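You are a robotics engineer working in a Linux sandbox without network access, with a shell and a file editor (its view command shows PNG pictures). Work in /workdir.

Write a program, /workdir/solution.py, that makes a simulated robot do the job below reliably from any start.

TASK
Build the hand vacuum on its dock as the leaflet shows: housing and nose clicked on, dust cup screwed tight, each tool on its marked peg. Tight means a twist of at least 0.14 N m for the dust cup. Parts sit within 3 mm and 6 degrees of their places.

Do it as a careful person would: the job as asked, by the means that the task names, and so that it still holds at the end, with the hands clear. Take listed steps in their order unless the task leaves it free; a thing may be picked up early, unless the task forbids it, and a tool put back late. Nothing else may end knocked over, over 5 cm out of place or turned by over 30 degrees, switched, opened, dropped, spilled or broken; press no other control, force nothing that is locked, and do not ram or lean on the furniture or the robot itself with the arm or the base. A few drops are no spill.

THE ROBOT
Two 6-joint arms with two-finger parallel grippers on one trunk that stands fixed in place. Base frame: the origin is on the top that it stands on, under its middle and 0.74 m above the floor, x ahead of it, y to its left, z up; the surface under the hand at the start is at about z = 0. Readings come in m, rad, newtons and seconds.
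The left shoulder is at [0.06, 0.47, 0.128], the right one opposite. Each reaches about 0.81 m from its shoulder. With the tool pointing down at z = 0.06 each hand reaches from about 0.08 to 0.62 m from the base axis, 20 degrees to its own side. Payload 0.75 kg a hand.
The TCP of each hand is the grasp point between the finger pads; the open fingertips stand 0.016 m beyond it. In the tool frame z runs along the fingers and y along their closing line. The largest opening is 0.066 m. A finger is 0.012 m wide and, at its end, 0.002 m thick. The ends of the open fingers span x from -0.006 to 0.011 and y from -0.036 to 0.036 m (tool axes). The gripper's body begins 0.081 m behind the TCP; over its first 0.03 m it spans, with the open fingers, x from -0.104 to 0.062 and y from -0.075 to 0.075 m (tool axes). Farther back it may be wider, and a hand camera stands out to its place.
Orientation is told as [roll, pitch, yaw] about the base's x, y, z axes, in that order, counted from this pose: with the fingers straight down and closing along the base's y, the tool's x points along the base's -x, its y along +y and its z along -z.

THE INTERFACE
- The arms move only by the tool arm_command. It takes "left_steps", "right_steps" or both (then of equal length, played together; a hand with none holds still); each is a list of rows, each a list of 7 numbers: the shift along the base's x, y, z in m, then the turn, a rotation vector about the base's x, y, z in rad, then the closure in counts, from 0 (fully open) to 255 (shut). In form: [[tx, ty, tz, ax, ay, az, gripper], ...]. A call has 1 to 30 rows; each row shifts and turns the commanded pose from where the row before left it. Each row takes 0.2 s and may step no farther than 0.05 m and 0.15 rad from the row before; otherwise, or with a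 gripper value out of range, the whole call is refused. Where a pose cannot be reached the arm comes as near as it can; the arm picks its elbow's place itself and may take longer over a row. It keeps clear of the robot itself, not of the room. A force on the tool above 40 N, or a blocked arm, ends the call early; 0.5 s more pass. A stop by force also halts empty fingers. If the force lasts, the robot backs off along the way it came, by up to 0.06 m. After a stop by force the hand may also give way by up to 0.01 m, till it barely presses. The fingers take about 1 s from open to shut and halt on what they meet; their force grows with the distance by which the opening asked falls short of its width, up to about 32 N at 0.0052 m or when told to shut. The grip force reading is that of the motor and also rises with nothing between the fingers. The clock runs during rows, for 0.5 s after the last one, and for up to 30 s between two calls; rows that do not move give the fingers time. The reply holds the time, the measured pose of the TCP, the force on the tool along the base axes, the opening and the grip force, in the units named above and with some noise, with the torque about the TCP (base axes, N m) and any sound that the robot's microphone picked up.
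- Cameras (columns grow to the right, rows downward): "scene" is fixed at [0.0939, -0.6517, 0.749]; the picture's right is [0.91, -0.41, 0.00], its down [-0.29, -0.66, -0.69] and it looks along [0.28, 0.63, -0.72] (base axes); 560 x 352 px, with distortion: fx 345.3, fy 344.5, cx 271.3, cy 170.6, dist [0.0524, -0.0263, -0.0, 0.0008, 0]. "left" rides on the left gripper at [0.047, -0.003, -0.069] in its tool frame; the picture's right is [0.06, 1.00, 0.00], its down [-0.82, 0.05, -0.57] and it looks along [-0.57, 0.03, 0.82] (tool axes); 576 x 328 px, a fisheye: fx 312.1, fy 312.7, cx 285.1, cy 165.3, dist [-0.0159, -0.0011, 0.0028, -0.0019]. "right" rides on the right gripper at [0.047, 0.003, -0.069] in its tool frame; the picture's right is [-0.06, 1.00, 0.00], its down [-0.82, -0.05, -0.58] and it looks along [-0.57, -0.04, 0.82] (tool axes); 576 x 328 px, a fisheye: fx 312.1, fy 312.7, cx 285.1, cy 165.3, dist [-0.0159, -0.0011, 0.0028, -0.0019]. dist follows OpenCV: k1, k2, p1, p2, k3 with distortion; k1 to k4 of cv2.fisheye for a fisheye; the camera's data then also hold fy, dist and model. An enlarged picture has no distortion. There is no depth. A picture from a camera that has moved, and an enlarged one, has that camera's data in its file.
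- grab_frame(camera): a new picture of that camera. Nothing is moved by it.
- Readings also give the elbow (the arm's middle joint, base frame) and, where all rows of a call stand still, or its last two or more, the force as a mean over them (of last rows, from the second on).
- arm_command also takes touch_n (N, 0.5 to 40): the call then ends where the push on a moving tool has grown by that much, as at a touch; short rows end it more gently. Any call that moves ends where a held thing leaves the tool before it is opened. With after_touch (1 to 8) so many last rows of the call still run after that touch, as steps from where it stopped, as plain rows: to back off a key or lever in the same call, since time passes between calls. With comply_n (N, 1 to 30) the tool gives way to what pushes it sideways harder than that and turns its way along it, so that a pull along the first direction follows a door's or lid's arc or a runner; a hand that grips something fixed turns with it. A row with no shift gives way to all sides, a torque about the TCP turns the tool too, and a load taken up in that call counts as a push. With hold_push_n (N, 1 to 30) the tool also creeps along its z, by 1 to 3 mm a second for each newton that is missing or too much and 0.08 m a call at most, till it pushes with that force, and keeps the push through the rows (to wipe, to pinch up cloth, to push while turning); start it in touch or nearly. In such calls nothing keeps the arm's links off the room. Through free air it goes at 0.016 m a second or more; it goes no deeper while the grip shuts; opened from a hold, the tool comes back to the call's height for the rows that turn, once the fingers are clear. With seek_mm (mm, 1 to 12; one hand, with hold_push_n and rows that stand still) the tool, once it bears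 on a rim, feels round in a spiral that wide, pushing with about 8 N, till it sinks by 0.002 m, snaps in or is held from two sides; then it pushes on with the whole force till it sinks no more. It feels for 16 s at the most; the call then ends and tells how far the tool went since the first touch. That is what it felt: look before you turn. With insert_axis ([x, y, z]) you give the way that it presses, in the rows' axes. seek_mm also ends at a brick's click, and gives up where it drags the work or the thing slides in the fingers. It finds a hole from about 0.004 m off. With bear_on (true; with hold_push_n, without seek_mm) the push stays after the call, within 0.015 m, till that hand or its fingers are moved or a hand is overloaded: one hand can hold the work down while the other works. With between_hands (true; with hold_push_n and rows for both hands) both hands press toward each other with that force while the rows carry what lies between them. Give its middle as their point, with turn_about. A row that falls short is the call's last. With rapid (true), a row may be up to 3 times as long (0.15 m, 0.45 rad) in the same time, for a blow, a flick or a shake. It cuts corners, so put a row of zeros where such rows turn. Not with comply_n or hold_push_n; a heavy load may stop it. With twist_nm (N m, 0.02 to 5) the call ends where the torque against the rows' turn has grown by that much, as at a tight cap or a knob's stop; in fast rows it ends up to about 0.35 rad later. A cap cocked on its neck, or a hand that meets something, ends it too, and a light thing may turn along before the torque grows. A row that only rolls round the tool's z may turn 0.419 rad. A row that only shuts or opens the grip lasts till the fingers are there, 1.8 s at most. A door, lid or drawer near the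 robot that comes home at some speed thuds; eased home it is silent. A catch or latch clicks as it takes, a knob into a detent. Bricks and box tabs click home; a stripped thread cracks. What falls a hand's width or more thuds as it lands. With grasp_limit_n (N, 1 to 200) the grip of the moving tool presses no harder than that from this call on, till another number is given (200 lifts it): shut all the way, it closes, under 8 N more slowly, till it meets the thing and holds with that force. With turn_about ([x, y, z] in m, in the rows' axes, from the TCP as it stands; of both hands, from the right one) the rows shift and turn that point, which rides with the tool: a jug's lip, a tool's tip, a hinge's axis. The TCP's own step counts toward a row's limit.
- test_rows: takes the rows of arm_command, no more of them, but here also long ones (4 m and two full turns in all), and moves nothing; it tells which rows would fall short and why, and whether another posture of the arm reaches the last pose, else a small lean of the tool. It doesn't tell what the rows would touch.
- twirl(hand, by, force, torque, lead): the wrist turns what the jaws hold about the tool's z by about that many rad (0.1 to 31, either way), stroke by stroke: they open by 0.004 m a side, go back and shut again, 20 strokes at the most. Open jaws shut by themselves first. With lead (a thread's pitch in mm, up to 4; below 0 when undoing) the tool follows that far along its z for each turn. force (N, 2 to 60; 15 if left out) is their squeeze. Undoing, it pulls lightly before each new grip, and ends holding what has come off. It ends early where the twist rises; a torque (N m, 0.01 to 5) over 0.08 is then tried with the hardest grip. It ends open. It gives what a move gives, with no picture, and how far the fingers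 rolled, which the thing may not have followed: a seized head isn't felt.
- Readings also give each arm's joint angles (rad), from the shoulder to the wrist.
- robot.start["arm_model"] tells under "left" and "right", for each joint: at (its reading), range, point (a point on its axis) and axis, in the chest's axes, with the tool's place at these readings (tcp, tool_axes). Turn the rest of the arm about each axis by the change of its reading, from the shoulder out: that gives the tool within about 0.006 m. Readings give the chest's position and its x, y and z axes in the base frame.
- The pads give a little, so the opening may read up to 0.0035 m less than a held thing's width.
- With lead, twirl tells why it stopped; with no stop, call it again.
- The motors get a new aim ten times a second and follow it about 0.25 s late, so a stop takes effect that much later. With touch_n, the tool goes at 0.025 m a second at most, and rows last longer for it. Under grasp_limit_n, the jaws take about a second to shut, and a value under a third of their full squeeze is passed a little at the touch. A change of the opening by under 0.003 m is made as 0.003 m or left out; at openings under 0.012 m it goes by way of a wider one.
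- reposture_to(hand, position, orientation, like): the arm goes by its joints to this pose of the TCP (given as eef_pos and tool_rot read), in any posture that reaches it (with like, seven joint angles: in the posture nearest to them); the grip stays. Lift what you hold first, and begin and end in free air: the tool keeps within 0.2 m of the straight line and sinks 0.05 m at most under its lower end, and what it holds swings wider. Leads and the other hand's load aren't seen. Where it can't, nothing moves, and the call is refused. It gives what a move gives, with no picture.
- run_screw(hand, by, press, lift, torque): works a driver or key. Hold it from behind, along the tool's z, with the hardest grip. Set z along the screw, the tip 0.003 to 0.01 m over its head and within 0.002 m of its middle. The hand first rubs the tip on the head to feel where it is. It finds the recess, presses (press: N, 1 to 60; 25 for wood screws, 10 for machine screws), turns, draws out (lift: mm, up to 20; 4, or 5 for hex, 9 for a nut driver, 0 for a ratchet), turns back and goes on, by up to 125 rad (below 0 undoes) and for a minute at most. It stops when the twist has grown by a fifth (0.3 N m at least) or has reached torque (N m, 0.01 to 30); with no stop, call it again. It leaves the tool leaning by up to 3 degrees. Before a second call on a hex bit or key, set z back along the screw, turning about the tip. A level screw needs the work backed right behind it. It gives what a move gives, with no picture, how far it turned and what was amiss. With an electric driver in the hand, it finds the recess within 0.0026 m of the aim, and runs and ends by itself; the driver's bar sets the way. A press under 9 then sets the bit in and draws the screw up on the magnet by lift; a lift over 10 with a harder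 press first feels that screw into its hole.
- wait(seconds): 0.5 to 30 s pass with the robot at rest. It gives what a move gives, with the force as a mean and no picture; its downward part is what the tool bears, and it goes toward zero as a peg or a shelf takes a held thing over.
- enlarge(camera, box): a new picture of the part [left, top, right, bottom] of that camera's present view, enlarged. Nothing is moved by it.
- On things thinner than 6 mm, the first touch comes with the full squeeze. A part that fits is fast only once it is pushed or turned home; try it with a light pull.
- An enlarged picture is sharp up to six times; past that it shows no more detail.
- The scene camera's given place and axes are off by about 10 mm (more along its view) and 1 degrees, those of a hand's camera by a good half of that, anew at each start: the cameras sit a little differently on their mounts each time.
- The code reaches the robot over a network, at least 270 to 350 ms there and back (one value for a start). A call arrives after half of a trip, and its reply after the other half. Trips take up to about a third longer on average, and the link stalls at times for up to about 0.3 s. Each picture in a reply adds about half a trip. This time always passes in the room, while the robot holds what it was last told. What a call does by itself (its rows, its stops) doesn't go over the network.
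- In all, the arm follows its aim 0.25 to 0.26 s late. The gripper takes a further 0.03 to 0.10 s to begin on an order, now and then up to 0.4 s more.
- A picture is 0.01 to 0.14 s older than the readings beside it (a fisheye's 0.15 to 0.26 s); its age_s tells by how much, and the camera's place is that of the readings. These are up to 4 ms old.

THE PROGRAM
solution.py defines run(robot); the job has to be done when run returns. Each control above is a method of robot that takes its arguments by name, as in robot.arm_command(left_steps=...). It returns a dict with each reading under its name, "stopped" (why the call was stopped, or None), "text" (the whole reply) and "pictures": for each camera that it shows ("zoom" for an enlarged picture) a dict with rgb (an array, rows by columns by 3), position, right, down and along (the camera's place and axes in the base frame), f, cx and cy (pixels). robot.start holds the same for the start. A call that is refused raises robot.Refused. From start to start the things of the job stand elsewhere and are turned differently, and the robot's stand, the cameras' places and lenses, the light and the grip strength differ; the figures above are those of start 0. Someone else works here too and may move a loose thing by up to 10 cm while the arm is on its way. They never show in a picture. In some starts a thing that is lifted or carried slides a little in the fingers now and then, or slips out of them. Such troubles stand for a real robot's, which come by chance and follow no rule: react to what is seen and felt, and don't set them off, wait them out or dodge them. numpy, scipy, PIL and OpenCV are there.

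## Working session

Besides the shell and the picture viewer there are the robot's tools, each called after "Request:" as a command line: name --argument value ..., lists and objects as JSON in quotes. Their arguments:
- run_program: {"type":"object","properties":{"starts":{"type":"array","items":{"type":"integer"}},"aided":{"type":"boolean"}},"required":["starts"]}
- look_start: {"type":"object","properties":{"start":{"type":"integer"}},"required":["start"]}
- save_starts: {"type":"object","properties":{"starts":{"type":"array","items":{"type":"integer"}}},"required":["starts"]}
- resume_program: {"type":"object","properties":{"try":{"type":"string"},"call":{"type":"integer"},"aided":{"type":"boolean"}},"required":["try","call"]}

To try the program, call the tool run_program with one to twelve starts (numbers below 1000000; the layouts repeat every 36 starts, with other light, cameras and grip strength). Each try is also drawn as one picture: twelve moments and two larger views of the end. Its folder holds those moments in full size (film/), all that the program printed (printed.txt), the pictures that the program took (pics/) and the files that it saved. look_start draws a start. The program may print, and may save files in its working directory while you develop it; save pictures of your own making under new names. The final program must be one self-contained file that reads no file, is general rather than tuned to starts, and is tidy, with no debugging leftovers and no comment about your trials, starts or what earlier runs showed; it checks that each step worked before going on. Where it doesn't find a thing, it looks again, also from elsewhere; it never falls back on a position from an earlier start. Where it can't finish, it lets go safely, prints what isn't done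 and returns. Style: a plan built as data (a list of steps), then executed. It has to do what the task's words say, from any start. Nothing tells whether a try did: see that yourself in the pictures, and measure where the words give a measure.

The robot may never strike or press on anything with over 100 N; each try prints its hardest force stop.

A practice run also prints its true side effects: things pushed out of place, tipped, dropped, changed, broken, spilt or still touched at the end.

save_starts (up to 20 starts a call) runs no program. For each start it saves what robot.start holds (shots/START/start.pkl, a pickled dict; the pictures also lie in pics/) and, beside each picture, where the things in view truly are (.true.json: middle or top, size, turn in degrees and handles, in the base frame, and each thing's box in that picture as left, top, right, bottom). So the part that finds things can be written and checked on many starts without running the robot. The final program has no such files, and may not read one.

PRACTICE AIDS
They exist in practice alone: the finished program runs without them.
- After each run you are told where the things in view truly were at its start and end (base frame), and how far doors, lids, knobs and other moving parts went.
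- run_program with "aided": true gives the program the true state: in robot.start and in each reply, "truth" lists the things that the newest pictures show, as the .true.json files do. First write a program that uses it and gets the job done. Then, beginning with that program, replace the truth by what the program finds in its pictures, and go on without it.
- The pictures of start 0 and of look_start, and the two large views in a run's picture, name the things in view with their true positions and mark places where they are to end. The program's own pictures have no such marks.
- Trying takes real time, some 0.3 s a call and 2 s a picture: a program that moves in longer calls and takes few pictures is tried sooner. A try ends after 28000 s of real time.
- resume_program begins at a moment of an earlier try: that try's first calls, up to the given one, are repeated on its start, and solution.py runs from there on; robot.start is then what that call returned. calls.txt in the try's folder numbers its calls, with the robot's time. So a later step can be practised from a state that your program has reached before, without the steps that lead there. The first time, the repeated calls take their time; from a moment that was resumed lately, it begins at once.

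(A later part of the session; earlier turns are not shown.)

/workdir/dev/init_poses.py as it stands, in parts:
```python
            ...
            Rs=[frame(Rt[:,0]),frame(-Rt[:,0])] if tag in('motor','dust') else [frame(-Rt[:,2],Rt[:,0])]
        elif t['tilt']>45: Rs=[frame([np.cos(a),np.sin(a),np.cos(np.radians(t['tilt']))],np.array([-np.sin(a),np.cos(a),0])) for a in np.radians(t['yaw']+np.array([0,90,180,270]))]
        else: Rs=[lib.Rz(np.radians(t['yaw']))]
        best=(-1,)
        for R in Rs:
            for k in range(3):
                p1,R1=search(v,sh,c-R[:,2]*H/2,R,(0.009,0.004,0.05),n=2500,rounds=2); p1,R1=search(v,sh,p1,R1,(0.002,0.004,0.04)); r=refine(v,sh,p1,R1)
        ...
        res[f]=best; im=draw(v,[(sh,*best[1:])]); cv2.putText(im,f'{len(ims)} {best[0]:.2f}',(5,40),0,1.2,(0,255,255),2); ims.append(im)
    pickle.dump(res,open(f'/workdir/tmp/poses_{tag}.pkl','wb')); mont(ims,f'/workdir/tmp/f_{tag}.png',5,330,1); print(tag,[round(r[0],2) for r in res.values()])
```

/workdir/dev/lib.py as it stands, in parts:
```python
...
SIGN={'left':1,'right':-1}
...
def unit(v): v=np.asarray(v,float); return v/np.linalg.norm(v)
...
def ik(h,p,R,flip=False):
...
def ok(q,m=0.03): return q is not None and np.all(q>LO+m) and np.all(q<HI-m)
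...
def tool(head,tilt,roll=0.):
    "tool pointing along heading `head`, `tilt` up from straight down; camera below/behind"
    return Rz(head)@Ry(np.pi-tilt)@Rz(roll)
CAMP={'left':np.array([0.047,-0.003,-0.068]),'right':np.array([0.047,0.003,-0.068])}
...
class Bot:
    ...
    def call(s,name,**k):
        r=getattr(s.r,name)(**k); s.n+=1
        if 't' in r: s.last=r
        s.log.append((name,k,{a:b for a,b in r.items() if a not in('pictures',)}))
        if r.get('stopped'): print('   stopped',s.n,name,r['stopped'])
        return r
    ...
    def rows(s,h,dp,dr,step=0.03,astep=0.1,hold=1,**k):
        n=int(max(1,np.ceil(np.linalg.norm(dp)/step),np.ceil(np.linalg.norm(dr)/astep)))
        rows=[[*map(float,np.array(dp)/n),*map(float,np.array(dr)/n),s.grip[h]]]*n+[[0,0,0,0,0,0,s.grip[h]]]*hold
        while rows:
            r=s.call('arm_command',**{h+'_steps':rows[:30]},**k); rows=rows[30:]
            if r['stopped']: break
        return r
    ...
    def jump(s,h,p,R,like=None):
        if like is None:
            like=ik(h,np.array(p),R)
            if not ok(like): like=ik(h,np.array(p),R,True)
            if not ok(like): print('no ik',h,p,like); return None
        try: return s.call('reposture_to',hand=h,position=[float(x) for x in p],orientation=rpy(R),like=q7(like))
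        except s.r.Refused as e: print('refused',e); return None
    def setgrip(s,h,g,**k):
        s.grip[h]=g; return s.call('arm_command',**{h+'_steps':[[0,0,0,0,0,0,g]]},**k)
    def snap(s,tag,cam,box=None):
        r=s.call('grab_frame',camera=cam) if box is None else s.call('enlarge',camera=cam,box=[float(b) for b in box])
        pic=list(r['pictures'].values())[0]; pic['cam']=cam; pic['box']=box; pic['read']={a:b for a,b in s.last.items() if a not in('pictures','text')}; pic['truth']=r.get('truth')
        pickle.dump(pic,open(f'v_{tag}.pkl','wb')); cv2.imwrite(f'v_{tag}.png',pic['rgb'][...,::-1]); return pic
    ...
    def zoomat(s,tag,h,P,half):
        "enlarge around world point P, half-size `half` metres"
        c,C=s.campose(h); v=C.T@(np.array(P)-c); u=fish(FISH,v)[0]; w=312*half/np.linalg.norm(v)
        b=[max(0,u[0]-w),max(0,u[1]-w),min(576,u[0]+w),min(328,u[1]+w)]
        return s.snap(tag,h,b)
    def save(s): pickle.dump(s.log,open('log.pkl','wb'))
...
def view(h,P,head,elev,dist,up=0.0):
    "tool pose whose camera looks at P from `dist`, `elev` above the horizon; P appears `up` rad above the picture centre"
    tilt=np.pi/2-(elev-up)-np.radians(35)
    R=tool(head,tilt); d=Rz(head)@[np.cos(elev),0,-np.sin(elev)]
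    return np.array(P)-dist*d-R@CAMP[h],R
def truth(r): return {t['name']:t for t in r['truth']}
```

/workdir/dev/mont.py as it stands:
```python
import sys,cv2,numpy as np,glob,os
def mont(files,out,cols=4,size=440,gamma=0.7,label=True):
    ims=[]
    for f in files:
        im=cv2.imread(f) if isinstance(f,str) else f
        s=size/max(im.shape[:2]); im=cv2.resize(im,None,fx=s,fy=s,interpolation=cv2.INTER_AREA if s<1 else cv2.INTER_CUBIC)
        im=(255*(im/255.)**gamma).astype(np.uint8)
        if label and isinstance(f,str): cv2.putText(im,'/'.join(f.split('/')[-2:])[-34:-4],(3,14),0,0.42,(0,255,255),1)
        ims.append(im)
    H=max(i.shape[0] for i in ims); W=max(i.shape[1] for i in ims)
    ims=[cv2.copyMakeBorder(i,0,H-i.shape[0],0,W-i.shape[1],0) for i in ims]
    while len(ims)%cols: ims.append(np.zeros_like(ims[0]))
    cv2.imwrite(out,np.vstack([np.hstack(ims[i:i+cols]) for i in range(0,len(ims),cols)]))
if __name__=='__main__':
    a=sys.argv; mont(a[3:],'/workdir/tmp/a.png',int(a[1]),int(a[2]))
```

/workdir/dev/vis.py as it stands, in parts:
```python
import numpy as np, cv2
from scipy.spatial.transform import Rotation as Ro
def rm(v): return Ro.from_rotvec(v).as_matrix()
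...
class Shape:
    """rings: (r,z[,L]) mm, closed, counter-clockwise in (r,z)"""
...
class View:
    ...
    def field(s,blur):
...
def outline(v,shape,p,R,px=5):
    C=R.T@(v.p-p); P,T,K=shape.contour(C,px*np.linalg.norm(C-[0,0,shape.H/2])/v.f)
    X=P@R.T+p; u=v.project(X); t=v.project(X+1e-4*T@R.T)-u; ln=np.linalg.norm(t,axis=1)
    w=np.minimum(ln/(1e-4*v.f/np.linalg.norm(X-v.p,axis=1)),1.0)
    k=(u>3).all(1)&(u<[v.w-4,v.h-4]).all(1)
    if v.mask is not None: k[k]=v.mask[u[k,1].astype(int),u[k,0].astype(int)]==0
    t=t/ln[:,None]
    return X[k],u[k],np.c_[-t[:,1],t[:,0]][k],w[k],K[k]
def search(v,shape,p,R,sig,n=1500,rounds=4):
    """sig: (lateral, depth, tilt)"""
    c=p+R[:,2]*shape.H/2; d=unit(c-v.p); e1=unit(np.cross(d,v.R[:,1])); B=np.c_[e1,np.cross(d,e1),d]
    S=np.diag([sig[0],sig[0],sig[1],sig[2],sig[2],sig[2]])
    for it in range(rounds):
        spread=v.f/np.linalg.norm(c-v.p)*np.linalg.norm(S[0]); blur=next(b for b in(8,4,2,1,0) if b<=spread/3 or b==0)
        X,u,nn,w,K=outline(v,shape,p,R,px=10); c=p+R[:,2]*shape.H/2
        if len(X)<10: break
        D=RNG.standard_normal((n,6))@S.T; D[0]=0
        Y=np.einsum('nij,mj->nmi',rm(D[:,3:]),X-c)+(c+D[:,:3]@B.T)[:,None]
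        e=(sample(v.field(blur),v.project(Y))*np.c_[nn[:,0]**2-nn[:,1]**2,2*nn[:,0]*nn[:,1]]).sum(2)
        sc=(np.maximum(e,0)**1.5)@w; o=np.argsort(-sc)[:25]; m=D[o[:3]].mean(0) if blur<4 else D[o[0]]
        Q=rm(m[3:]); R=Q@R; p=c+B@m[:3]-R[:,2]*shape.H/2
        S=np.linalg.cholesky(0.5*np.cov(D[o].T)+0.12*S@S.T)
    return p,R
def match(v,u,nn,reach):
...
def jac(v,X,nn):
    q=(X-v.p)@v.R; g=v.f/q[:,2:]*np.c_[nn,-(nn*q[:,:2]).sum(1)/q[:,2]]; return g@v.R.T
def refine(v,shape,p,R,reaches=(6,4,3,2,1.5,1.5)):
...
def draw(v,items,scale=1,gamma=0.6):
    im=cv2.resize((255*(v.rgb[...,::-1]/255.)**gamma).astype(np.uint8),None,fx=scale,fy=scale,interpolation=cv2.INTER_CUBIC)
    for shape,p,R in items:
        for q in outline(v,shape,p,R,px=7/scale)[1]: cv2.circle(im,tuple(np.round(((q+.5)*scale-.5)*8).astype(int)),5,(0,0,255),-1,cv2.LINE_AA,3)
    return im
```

View /workdir/tmp/a.png

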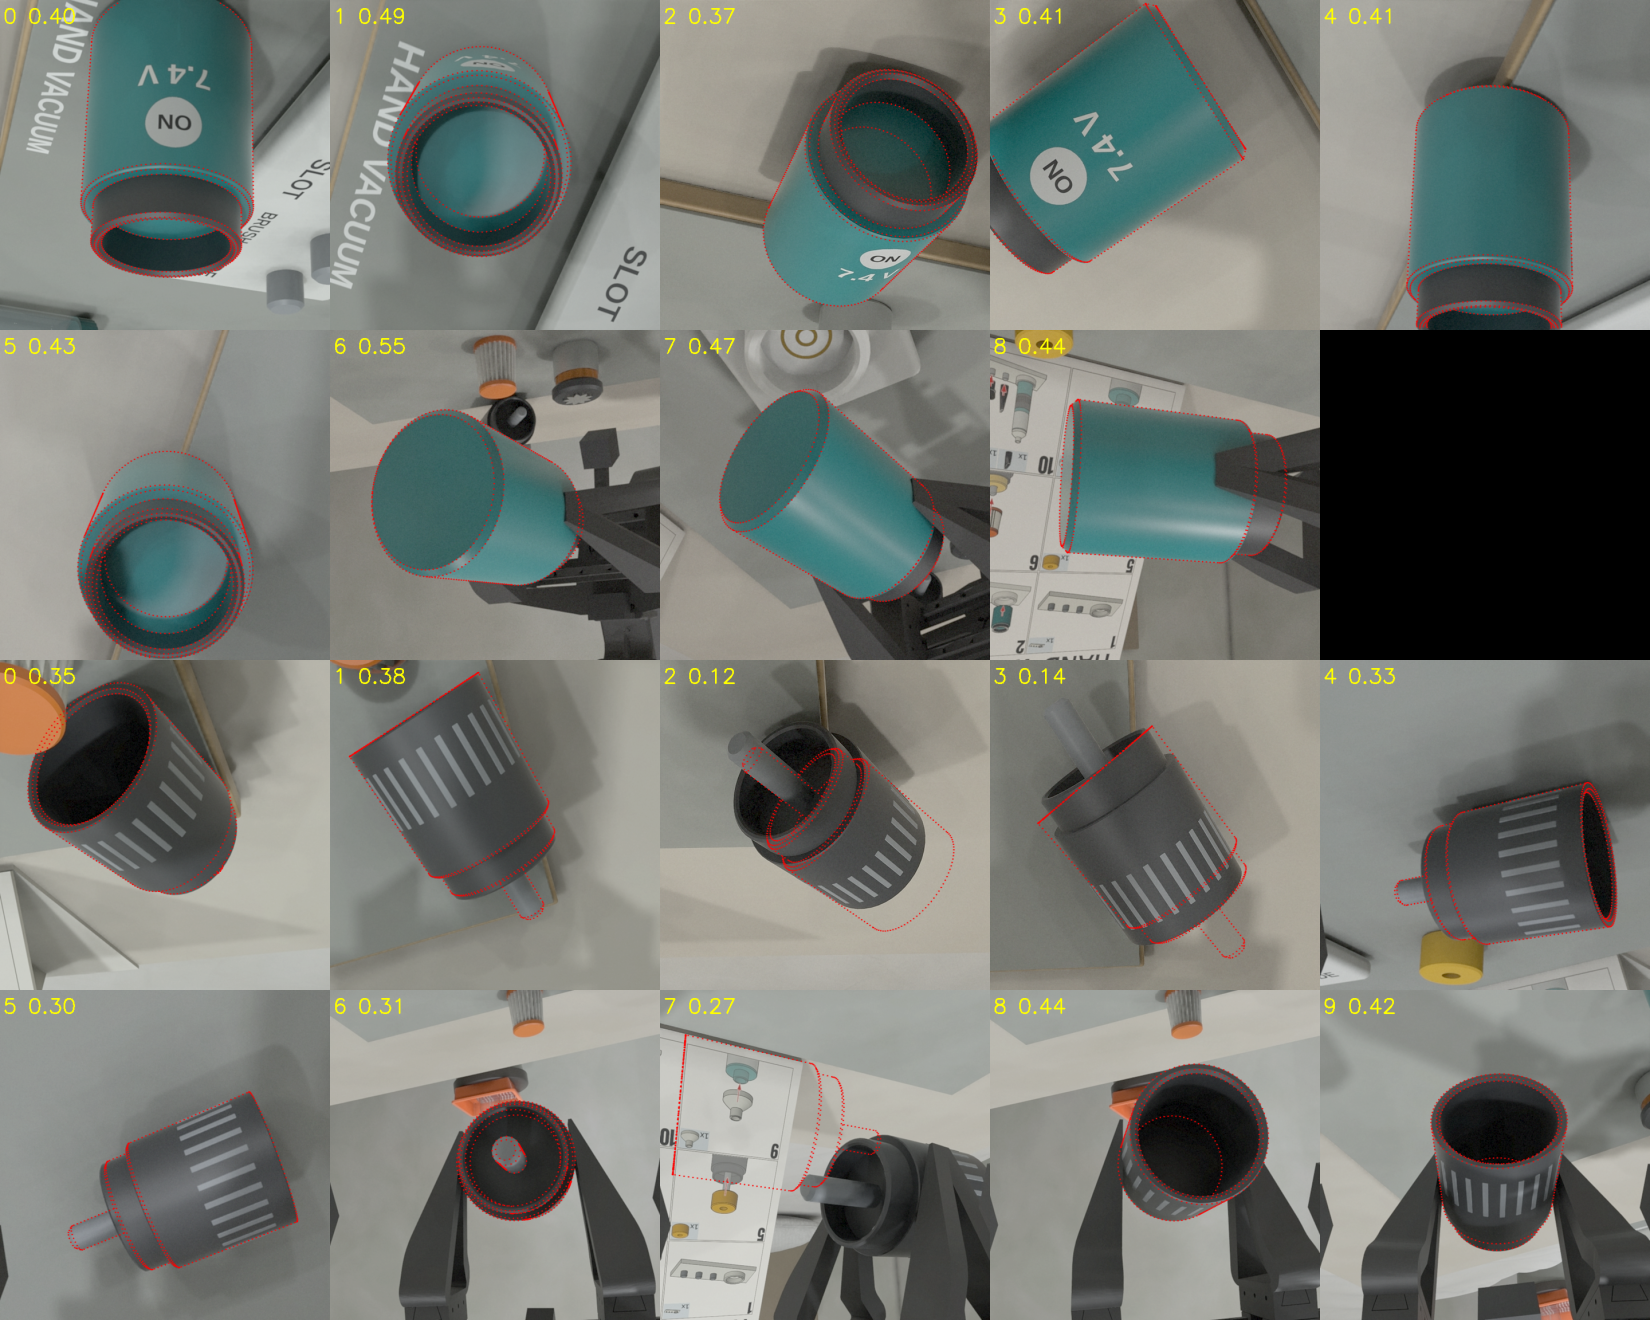

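```bash
cd /workdir; python3 - <<'E'
s=open('dev/vis.py').read()
a=s.index("        Y=np.einsum"); b=s.index("        sc=(np.maximum")
s=s[:a]+"""        KR=np.array([[v.f,0,v.c[0]],[0,v.f,v.c[1]],[0,0,1]])@v.R.T
        M=np.concatenate([KR@rm(D[:,3:]),((c-v.p+D[:,:3]@B.T)@KR.T)[...,None]],2).astype(np.float32)
        Xh=np.c_[X-c,np.ones(len(X))].T.astype(np.float32); iz=1/(M[:,2]@Xh)
        U=cv2.remap(v.field(blur),M[:,0]@Xh*iz,M[:,1]@Xh*iz,cv2.INTER_LINEAR)
        e=U[...,0]*(nn[:,0]**2-nn[:,1]**2).astype(np.float32)+U[...,1]*(2*nn[:,0]*nn[:,1]).astype(np.float32)
"""+s[b:]
s=s.replace("sc=(np.maximum(e,0)**1.5)@w;","e=np.maximum(e,0); sc=(e*np.sqrt(e))@w.astype(np.float32);")
s=s.replace("import numpy as np, cv2","import os; os.environ['OPENBLAS_NUM_THREADS']='1'\nimport numpy as np, cv2; cv2.setNumThreads(1)")
open('dev/vis.py','w').write(s)
s=open('dev/init_poses.py').read()
s=s.replace("np.array([0,90,180,270])","np.arange(0,360,15)").replace("for k in range(3):","for k in range(1 if len(Rs)>4 else 4):").replace("[round(r[0],2) for","[float(round(r[0],2)) for")
s=s.replace("        best=(-1,)","""        if t['tilt']>45 and '/005' in f:
            sc=[refine(v,sh,*search(v,sh,c-R[:,2]*H/2,R,(0.008,0.004,0.08),n=1500,rounds=3),reaches=(5,3,2)) for R in Rs]; Rs=[x[1] for x in sorted(sc,key=lambda x:-x[2])[:3]]
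        best=(-1,)""")
open('dev/init_poses.py','w').write(s)
E
cat > dev/fit_prof.py <<'E'
import sys,pickle,importlib; sys.path.insert(0,'/workdir/dev')
from vis import *; from mont import mont
P=importlib.import_module(sys.argv[1]).P
for tag in sys.argv[2:]:
    res=pickle.load(open(f'/workdir/tmp/poses_{tag}.pkl','rb')); top=max(r[0] for r in res.values())
    fs=[f for f in res if res[f][0]>0.58*top and not ('006' in f and tag=='foam')]; V=[View(pickle.load(open(f,'rb'))) for f in fs]; poses=[list(res[f][1:]) for f in fs]
    G=np.array([list(r)+[0]*(3-len(r)) for r in P[tag]],float); H=G[:,1].max()
    keys=[(c,x) for c in range(3) for x in np.unique(G[:,c]) if x>0 and not(c==1 and x==H)]
    idx=-np.ones(G.shape,int)
    for i,(c,x) in enumerate(keys): idx[G[:,c]==x,c]=i
    x0=np.array([x for c,x in keys]); x=x0.copy(); sg=np.array([0.15 if c==0 and v==G[:,0].max() else 1.0 for c,v in keys]); n=len(G); m=len(keys)
    for reach in (8,8,6,6,4,4,3,3,2,2,2,1.5,1.5,1.5):
        Gc=np.where(idx>=0,x[idx],G); sh=Shape(Gc); N=m+6*len(V); A=np.zeros((N,N)); b=np.zeros(N)
        for j,(v,(p,R)) in enumerate(zip(V,poses)):
            X,u,nn,w,K=outline(v,sh,p,R); r,e=match(v,u,nn,reach); g=jac(v,X,nn); c=p+R[:,2]*sh.H/2
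            J=np.zeros((len(X),N+1)); J[:,m+6*j:m+6*j+6]=np.c_[g,np.cross(X-c,g)]; gl=g@R*1e-3; k=K[:,0].astype(int); f=K[:,1]; a=K[:,2]; ii=np.arange(len(X))
            for kk,ww in((k,1-f),((k+1)%n,f)):
                np.add.at(J,(ii,idx[kk,0]),ww*(gl[:,0]*np.cos(a)+gl[:,1]*np.sin(a))); np.add.at(J,(ii,idx[kk,1]),ww*gl[:,2]); np.add.at(J,(ii,idx[kk,2]),ww*gl[:,1]*np.sign(np.round(np.sin(a),6)))
            J=J[:,:N]; W=0.2*w*e**2/(1+(r/(0.4*reach))**2); A+=J.T@(W[:,None]*J); b+=J.T@(W*r)
        A[:m,:m]+=np.diag(1/sg**2)*4; b[:m]+=4*(x0-x)/sg**2; A[m:,m:]+=np.diag(([1e4]*3+[30]*3)*len(V))
        d=np.linalg.solve(A,b); x+=d[:m]
        for j,q in enumerate(poses):
            dd=d[m+6*j:m+6*j+6]; c=q[0]+q[1][:,2]*sh.H/2; q[1]=rm(dd[3:])@q[1]; q[0]=c+dd[:3]-q[1][:,2]*sh.H/2
    sd=np.sqrt(np.diag(np.linalg.inv(A))[:m]); Gc=np.where(idx>=0,x[idx],G); sh=Shape(Gc); ims=[]; sc=[]
    for f,v,(p,R) in zip(fs,V,poses):
        p,R,s=refine(v,sh,p,R,(1.5,)); res[f]=(s,p,R); sc.append(float(round(s,2))); ims.append(draw(v,[(sh,p,R)],1.5))
    print(tag,sc); print('   ',' '.join('('+','.join(f"{Gc[k,c]:.1f}"+('?' if idx[k,c]>=0 and sd[idx[k,c]]>0.25 else '') for c in range(2+(G[k,2]>0)))+')' for k in range(n)))
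    pickle.dump(res,open(f'/workdir/tmp/poses_{tag}.pkl','wb'))
    for i,im in enumerate(ims): cv2.imwrite(f'/workdir/tmp/o_{tag}{i}.png',im)
E
time (python3 dev/init_poses.py fan motor mesh & python3 dev/init_poses.py dust nose dusting wide; wait); python3 dev/fit_prof.py prof0 battery fan motor foam pleated > tmp/o1.txt &  python3 dev/fit_prof.py prof0 mesh dust nose slot dusting wide; wait; cat tmp/o1.txt
```

```text
dust [0.48, 0.5, 0.35, 0.33, 0.2, 0.36, 0.3, 0.32, 0.3, 0.4, 0.31]
nose [0.28, 0.29, 0.22, 0.28, 0.21, 0.3, 0.19, 0.07, 0.13]
dusting [0.4, 0.21, 0.27, 0.19, 0.48, 0.22, 0.33, 0.32, 0.28]
wide [0.44, 0.3, 0.34, 0.18, 0.36, 0.35, 0.38, 0.41]
fan [0.48, 0.63, 0.46, 0.63, 0.45, 0.4, 0.41, 0.44, 0.09]
motor [0.35, 0.38, 0.27, 0.3, 0.33, 0.3, 0.32, 0.27, 0.44, 0.42, 0.35]
mesh [0.48, 0.6, 0.49, 0.43, 0.45, 0.6, 0.32, 0.34, 0.23]
mesh [0.52, 0.58, 0.5, 0.47, 0.42, 0.57]
    (21.4,0.0) (21.4,0.0) (21.4,50.0) (19.4,52.0) (0.0,52.0) (0.0,50.0) (19.4,50.0) (19.4,1.0?)
dust [0.51, 0.47, 0.48, 0.36, 0.37, 0.45, 0.37, 0.33, 0.53, 0.43]
    (22.3,0.0) (25.0,0.0) (25.0,11.7) (25.0,72.1) (25.0,75.1) (12.0,75.1) (12.0,86.2) (9.1,87.0) (8.9,87.0) (8.9,72.1) (22.4,72.1) (22.4,0.7)
nose [0.61, 0.56, 0.59, 0.48, 0.43, 0.58, 0.27]
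    (12.8,0.0) (24.0,0.0) (24.0,8.0) (20.0,12.5) (9.5,22.0) (9.5,35.2) (8.7,36.0) (6.9,36.0) (6.9,12.5) (12.1,12.5) (12.1,0.9)
slot [0.61, 0.56, 0.48, 0.57, 0.54, 0.41, 0.45, 0.59]
    (10.8,0.0) (13.0,0.0) (13.0,23.7?) (4.1,85.0,7.1) (2.4,85.0,7.1) (10.0,23.7?) (10.0,1.0)
dusting [0.41, 0.51, 0.34, 0.32]
    (11.2,0.0) (13.0,0.0) (13.0,24.0) (17.0,30.0) (17.0,34.1) (16.2,34.1) (17.0,52.0) (10.0,52.0) (10.0,24.0) (10.0,0.9)
wide [0.48, 0.3, 0.35, 0.42, 0.38, 0.42, 0.43]
    (11.3,0.0) (13.0,0.0) (13.0,24.2) (6.3,58.0,22.2) (4.7,58.0,22.2) (10.1,24.2) (10.1,1.1)
battery [0.54, 0.59, 0.45, 0.47, 0.55, 0.53, 0.55, 0.55, 0.51]
    (0.0,0.0) (22.9,0.0) (24.9,2.0) (24.9,57.5) (24.7,58.0) (21.5,58.0) (21.5,68.8) (20.5,70.0) (19.6,70.0) (18.4,68.8) (18.4,58.0) (18.4,45.4?) (0.0,45.4?)
fan [0.63, 0.69, 0.6, 0.65, 0.53, 0.48, 0.46, 0.42]
    (0.0,0.0) (16.5,0.0) (18.0,1.5) (18.0,22.1) (18.0,22.1) (18.0,30.3) (20.5,30.3) (20.5,36.0) (18.5,38.0) (0.0,38.0)
motor [0.47, 0.41, 0.48, 0.32, 0.41, 0.39, 0.44, 0.28, 0.52, 0.48, 0.34]
    (23.2,0.0) (24.8,0.0) (24.8,47.7) (24.8,47.7) (22.0,47.7) (22.0,58.5) (21.8,58.8) (19.3,58.8) (19.3,47.7) (5.0,47.7) (5.0,80.1?) (3.3?,82.0) (0.0,82.0) (0.0,44.0?) (22.0,44.0?) (22.0,1.2)
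foam [0.7, 0.71, 0.62, 0.65, 0.66]
    (6.5?,0.0) (17.4,0.0) (18.6,1.1) (18.6,20.8) (17.4,22.0) (5.5,22.0) (5.5,1.1)
pleated [0.51, 0.61, 0.56, 0.58, 0.43, 0.53, 0.51, 0.58]
    (7.0,0.0) (16.4,0.0) (16.4,4.0) (15.9,4.0) (13.9,32.0) (14.4,32.0) (14.4,34.9) (13.4,36.0) (0.0,36.0) (0.0,19.9?) (5.5,19.9?) (5.5,1.5)
real	1m21.150s
user	2m26.526s
sys	0m3.009s
```

```bash
cd /workdir; python3 dev/mont.py 3 580 tmp/o_motor{2,3}.png tmp/o_dust{1,2,7}.png tmp/o_nose0.png
```

```text
(no output)
```

View /workdir/tmp/a.png

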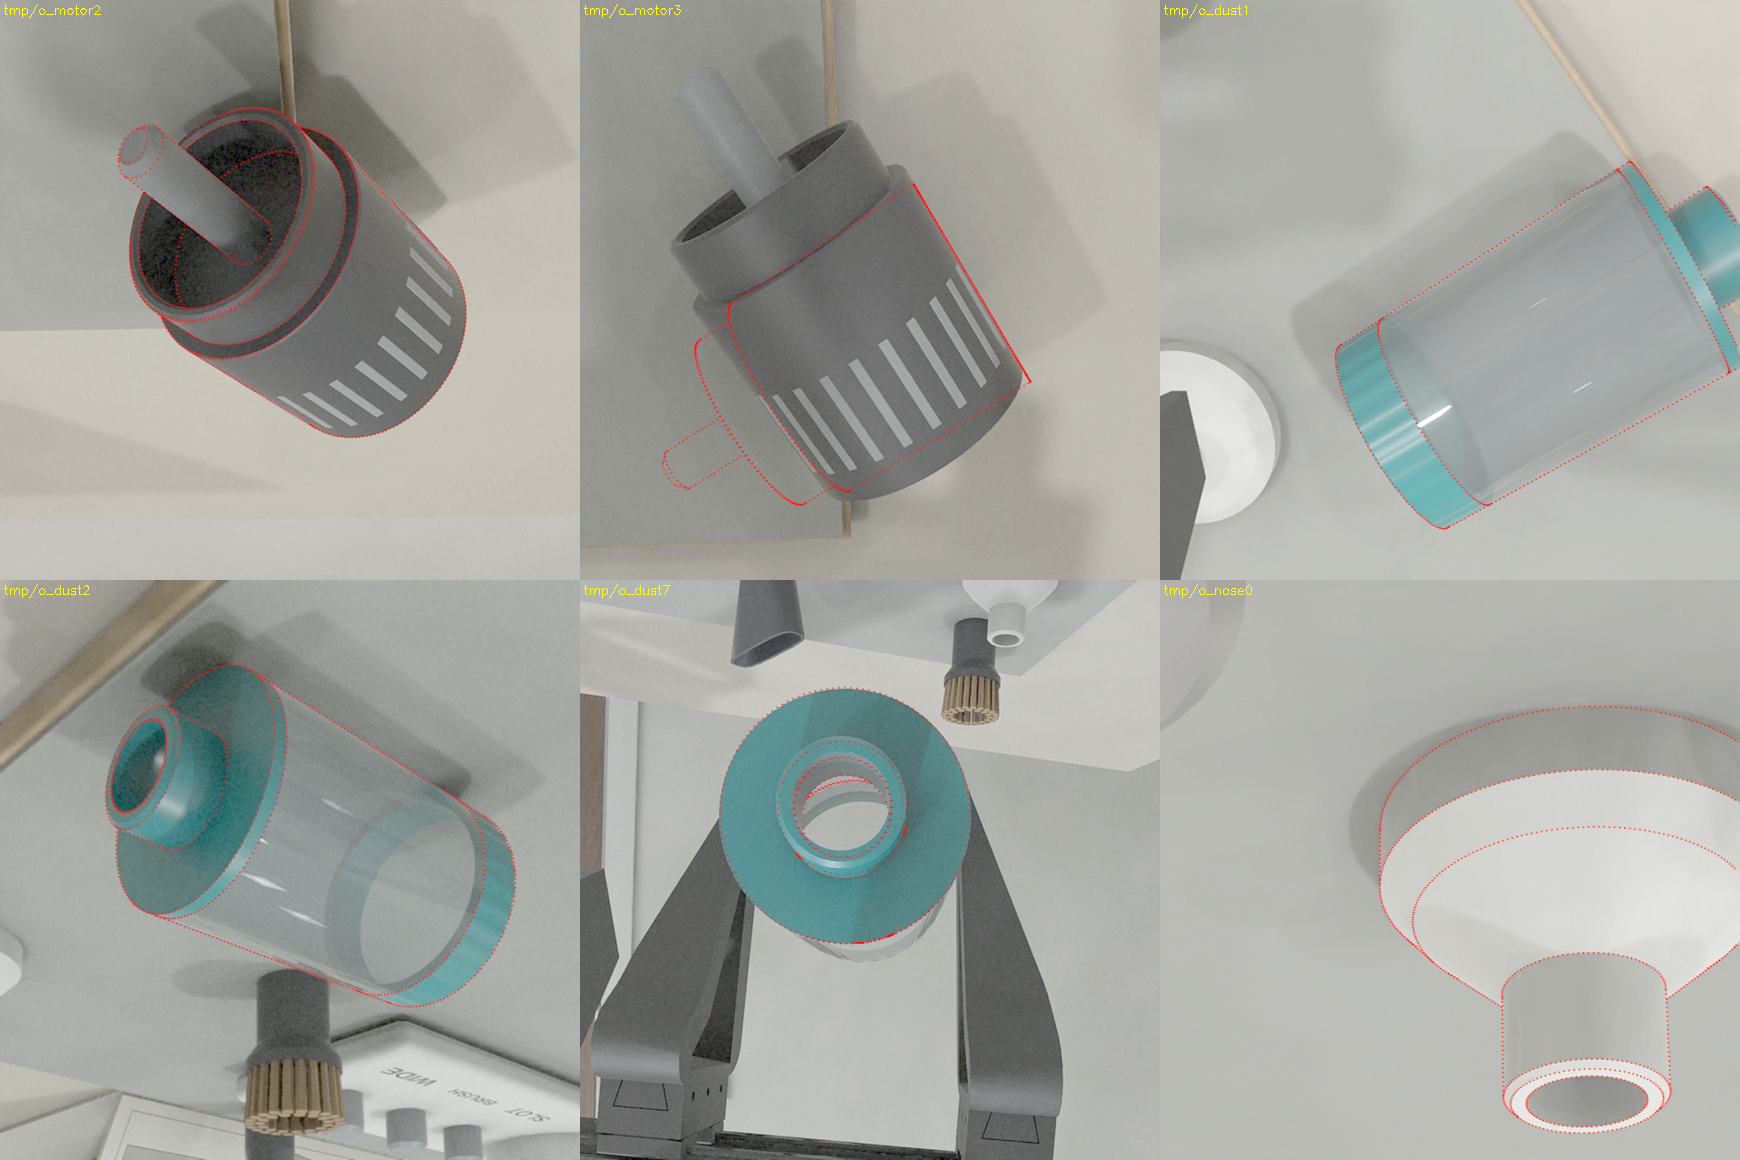

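```bash
cd /workdir/runs; python3 ../dev/mont.py 4 440 006_start13/v_dock{0,2,5,8}.png 006_start19/v_battery_{pre,held}.png 006_start30/v_dust_held.png 006_start23/v_nose_held.png
```

```text
(no output)
```

View /workdir/tmp/a.png

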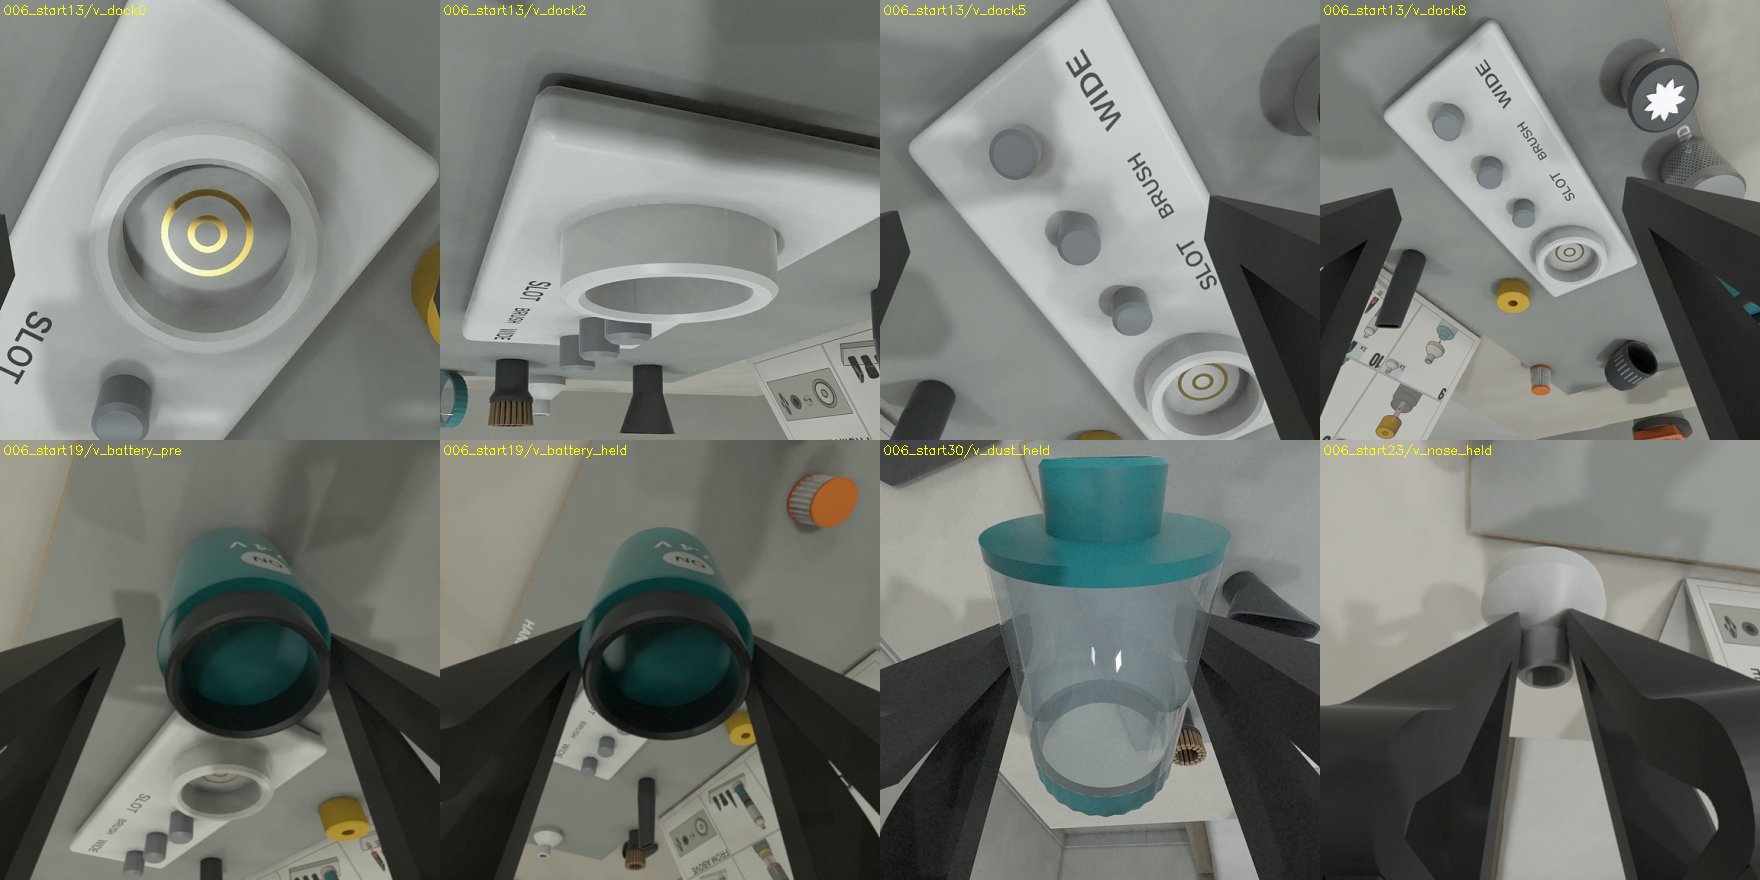

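```bash
cd /workdir; python3 - <<'E'
import cv2,numpy as np
H=cv2.getPerspectiveTransform(np.float32([(143,162),(490,212),(475,355),(127,315)]),np.float32([(120,-50),(-120,-50),(-120,50),(120,50)]))
print(cv2.perspectiveTransform(np.float32([[(406,272),(310,273),(243,264),(176,256),(359,270),(453,278)]]),H))
E
cat > solution.py <<'E'
import sys,os; sys.path.insert(0,'/workdir/dev')
from lib import *
def run(robot):
    b=Bot(robot); t0=time.time(); st=int(os.getcwd().split('start')[-1]); rng=np.random.default_rng(st)
    T=truth(robot.start); P=np.array(T['charging dock']['centre'])
    park={h:(np.array([0.25,0.42*s,0.3]),tool(-0.5*s,0.2)) for h,s in SIGN.items()}
    for h in SIGN: b.jump(h,*park[h])
    for h,s in SIGN.items():
        n=0
        while n<22:
            hd=-s*rng.uniform(0.0,2.0); el=rng.uniform(0.45,1.45); dist=rng.uniform(0.25,0.4)
            p,R=view(h,P,hd,el,dist,0.3); d=unit(P-p-R@CAMP[h]); Q=rm(d*rng.uniform(-1.2,1.2)*(n%2)); p=P+Q@(p-P); R=Q@R
            q=ik(h,p,R)
            if not ok(q,0.1) or p[2]<0.17 or p[0]>0.42 or p[0]<0.12 or (p-0.2*R[:,2])[0]>0.47: continue
            if b.jump(h,p,R) is None: continue
            b.call('wait',seconds=0.5)
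            b.zoomat(f'{h}{n:02d}',h,P,0.14); n+=1
            if n in(5,11):
                for k,(dp,dr) in enumerate([([.01,0,0],[0,0,0]),([-.01,0,0],[0,0,0]),([0,.01,0],[0,0,0]),([0,-.01,0],[0,0,0]),([0,0,.01],[0,0,0]),([0,0,-.01],[0,0,0]),([0,0,0],[0,0,.1]),([0,0,0],[0,0,-.1])]):
                    b.rows(h,dp,dr,hold=2); b.zoomat(f'{h}{n-1:02d}_{k}',h,P,0.14)
            if n==15:
                for ax in range(3):
                    for sg in [1]*6+[-1]*6: b.rows(h,np.eye(3)[ax]*0.001*sg,[0,0,0],hold=1)
        b.jump(h,*park[h])
        for g in(0,60,120,180,255): b.setgrip(h,g); b.call('wait',seconds=0.5); b.snap(f'fing{h}{g}',h,[0,0,576,328]); b.snap(f'tips{h}{g}',h,[130,0,440,310])
        b.setgrip(h,0)
    b.save(); print('wall',round(time.time()-t0),b.n)
E
```

```text
[[[-64.21144    -1.0860243]
  [  2.3445504   7.892223 ]
  [ 48.037727    7.5774574]
  [ 92.50245     7.9208694]
  [-31.137016    1.6749347]
  [-98.203674   -1.1553724]]]
```

Request:
run_program --starts '[37,48,55,56]' --aided true

```text
start 37: the program ran to its end; ended at 391 s after 314 calls; force stops 0; side effects: none; picture: runs/007_start37/film.png
truly, at the start (base frame, m): charging dock middle [0.315, -0.03, 0.029], turned -90.0 degrees; battery handle middle [0.219, 0.001, 0.047], turned -165.0 degrees; fan motor middle [0.234, 0.211, 0.032], turned -166.0 degrees; foam filter middle [0.449, 0.08, 0.023], turned 28.0 degrees; pleated filter middle [0.373, 0.324, 0.03], turned -74.0 degrees; mesh shroud middle [0.244, -0.409, 0.038], turned -70.0 degrees; slot nozzle middle [0.43, -0.197, 0.055], turned 100.0 degrees; dusting brush middle [0.462, -0.361, 0.038], turned 21.0 degrees; wide nozzle middle [0.393, -0.418, 0.041], turned -30.0 degrees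; motor housing middle [0.445, 0.34, 0.037], turned 14.0 degrees; dust cup middle [0.212, -0.275, 0.037], turned 173.0 degrees; nose cone middle [0.305, -0.31, 0.03], turned 55.0 degrees; hand vacuum board middle [0.335, -0.03, 0.006], turned -90.0 degrees; hand vacuum leaflet middle [0.615, 0.017, 0.133], turned -90.0 degrees
truly, at the end (base frame, m): charging dock middle [0.315, -0.03, 0.029], turned -90.0 degrees; battery handle middle [0.219, 0.001, 0.047], turned -165.0 degrees; fan motor middle [0.234, 0.211, 0.032], turned -166.0 degrees; foam filter middle [0.449, 0.08, 0.023], turned 28.0 degrees; pleated filter middle [0.373, 0.324, 0.03], turned -74.0 degrees; mesh shroud middle [0.244, -0.409, 0.038], turned -70.0 degrees; slot nozzle middle [0.43, -0.197, 0.055], turned 100.0 degrees; dusting brush middle [0.462, -0.361, 0.038], turned 21.0 degrees; wide nozzle middle [0.393, -0.418, 0.041], turned -30.0 degrees; motor housing middle [0.445, 0.34, 0.037], turned 14.0 degrees; dust cup middle [0.212, -0.275, 0.037], turned 173.0 degrees; nose cone middle [0.305, -0.31, 0.03], turned 55.0 degrees
wall 518 314

start 48: the program ran to its end; ended at 370 s after 314 calls; force stops 0; side effects: none; picture: runs/007_start48/film.png
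truly, at the start (base frame, m): charging dock middle [0.315, -0.03, 0.029], turned -90.0 degrees; battery handle middle [0.116, 0.163, 0.025], turned -84.0 degrees; fan motor middle [0.242, 0.17, 0.032], turned -22.0 degrees; foam filter middle [0.454, -0.008, 0.023], turned 163.0 degrees; pleated filter middle [0.477, 0.252, 0.03], turned -175.0 degrees; mesh shroud middle [0.21, -0.087, 0.038], turned 164.0 degrees; slot nozzle middle [0.46, 0.108, 0.055], turned 166.0 degrees; dusting brush middle [0.571, -0.282, 0.017], turned 64.0 degrees; wide nozzle middle [0.315, -0.276, 0.041], turned 136.0 degrees; motor housing middle [0.33, 0.249, 0.037], turned 109.0 degrees; dust cup middle [0.259, -0.383, 0.037], turned 176.0 degrees; nose cone middle [0.423, -0.26, 0.03], turned 71.0 degrees; hand vacuum board middle [0.335, -0.03, 0.006], turned -90.0 degrees; hand vacuum leaflet middle [0.613, -0.021, 0.133], turned -89.0 degrees
truly, at the end (base frame, m): charging dock middle [0.315, -0.03, 0.029], turned -90.0 degrees; battery handle middle [0.116, 0.163, 0.025], turned -84.0 degrees; fan motor middle [0.242, 0.17, 0.032], turned -22.0 degrees; foam filter middle [0.454, -0.008, 0.023], turned 163.0 degrees; pleated filter middle [0.477, 0.252, 0.03], turned -175.0 degrees; mesh shroud middle [0.21, -0.087, 0.038], turned 164.0 degrees; slot nozzle middle [0.46, 0.108, 0.055], turned 166.0 degrees; dusting brush middle [0.571, -0.282, 0.017], turned 64.0 degrees; wide nozzle middle [0.315, -0.276, 0.041], turned 136.0 degrees; motor housing middle [0.33, 0.249, 0.037], turned 109.0 degrees; dust cup middle [0.259, -0.383, 0.037], turned 176.0 degrees; nose cone middle [0.423, -0.26, 0.03], turned 71.0 degrees
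wall 506 314

start 55: the program ran to its end; ended at 360 s after 314 calls; force stops 0; side effects: none; picture: runs/007_start55/film.png
truly, at the start (base frame, m): charging dock middle [0.315, -0.03, 0.029], turned -90.0 degrees; battery handle middle [0.25, 0.141, 0.047], turned -162.0 degrees; fan motor middle [0.269, 0.263, 0.032], turned 171.0 degrees; foam filter middle [0.453, 0.024, 0.023], turned -104.0 degrees; pleated filter middle [0.328, 0.229, 0.03], turned 41.0 degrees; mesh shroud middle [0.182, -0.132, 0.038], turned -84.0 degrees; slot nozzle middle [0.423, -0.144, 0.055], turned 165.0 degrees; dusting brush middle [0.491, -0.283, 0.038], turned -135.0 degrees; wide nozzle middle [0.534, -0.345, 0.012], turned -2.0 degrees; motor housing middle [0.345, 0.346, 0.037], turned 158.0 degrees; dust cup middle [0.212, -0.353, 0.037], turned 160.0 degrees; nose cone middle [0.36, -0.361, 0.03], turned 28.0 degrees; hand vacuum board middle [0.335, -0.03, 0.006], turned -90.0 degrees; hand vacuum leaflet middle [0.605, -0.03, 0.133], turned -90.0 degrees
truly, at the end (base frame, m): charging dock middle [0.315, -0.03, 0.029], turned -90.0 degrees; battery handle middle [0.25, 0.141, 0.047], turned -162.0 degrees; fan motor middle [0.269, 0.263, 0.032], turned 171.0 degrees; foam filter middle [0.453, 0.024, 0.023], turned -104.0 degrees; pleated filter middle [0.328, 0.229, 0.03], turned 41.0 degrees; mesh shroud middle [0.182, -0.132, 0.038], turned -84.0 degrees; slot nozzle middle [0.423, -0.144, 0.055], turned 165.0 degrees; dusting brush middle [0.491, -0.283, 0.038], turned -135.0 degrees; wide nozzle middle [0.534, -0.345, 0.012], turned -2.0 degrees; motor housing middle [0.345, 0.346, 0.037], turned 158.0 degrees; dust cup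 middle [0.212, -0.353, 0.037], turned 160.0 degrees; nose cone middle [0.36, -0.361, 0.03], turned 28.0 degrees
wall 491 314

start 56: the program ran to its end; ended at 388 s after 314 calls; force stops 0; side effects: none; picture: runs/007_start56/film.png
truly, at the start (base frame, m): charging dock middle [0.315, -0.03, 0.029], turned -90.0 degrees; battery handle middle [0.185, 0.253, 0.047], turned -108.0 degrees; fan motor middle [0.262, 0.274, 0.032], turned 77.0 degrees; foam filter middle [0.398, 0.04, 0.023], turned -6.0 degrees; pleated filter middle [0.374, 0.22, 0.03], turned -40.0 degrees; mesh shroud middle [0.194, -0.057, 0.038], turned -101.0 degrees; slot nozzle middle [0.407, -0.202, 0.055], turned -60.0 degrees; dusting brush middle [0.306, -0.288, 0.038], turned -147.0 degrees; wide nozzle middle [0.476, -0.334, 0.041], turned 98.0 degrees; motor housing middle [0.375, 0.341, 0.037], turned -154.0 degrees; dust cup middle [0.214, -0.293, 0.037], turned 118.0 degrees; nose cone middle [0.508, -0.397, 0.026], turned 129.0 degrees; hand vacuum board middle [0.335, -0.03, 0.006], turned -90.0 degrees; hand vacuum leaflet middle [0.608, -0.022, 0.133], turned -90.0 degrees
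truly, at the end (base frame, m): charging dock middle [0.315, -0.03, 0.029], turned -90.0 degrees; battery handle middle [0.185, 0.253, 0.047], turned -108.0 degrees; fan motor middle [0.262, 0.274, 0.032], turned 77.0 degrees; foam filter middle [0.398, 0.04, 0.023], turned -6.0 degrees; pleated filter middle [0.374, 0.22, 0.03], turned -40.0 degrees; mesh shroud middle [0.194, -0.057, 0.038], turned -101.0 degrees; slot nozzle middle [0.407, -0.202, 0.055], turned -60.0 degrees; dusting brush middle [0.306, -0.288, 0.038], turned -147.0 degrees; wide nozzle middle [0.476, -0.334, 0.041], turned 98.0 degrees; motor housing middle [0.375, 0.341, 0.037], turned -154.0 degrees; dust cup middle [0.214, -0.293, 0.037], turned 118.0 degrees; nose cone middle [0.508, -0.397, 0.026], turned 129.0 degrees
wall 519 314
```

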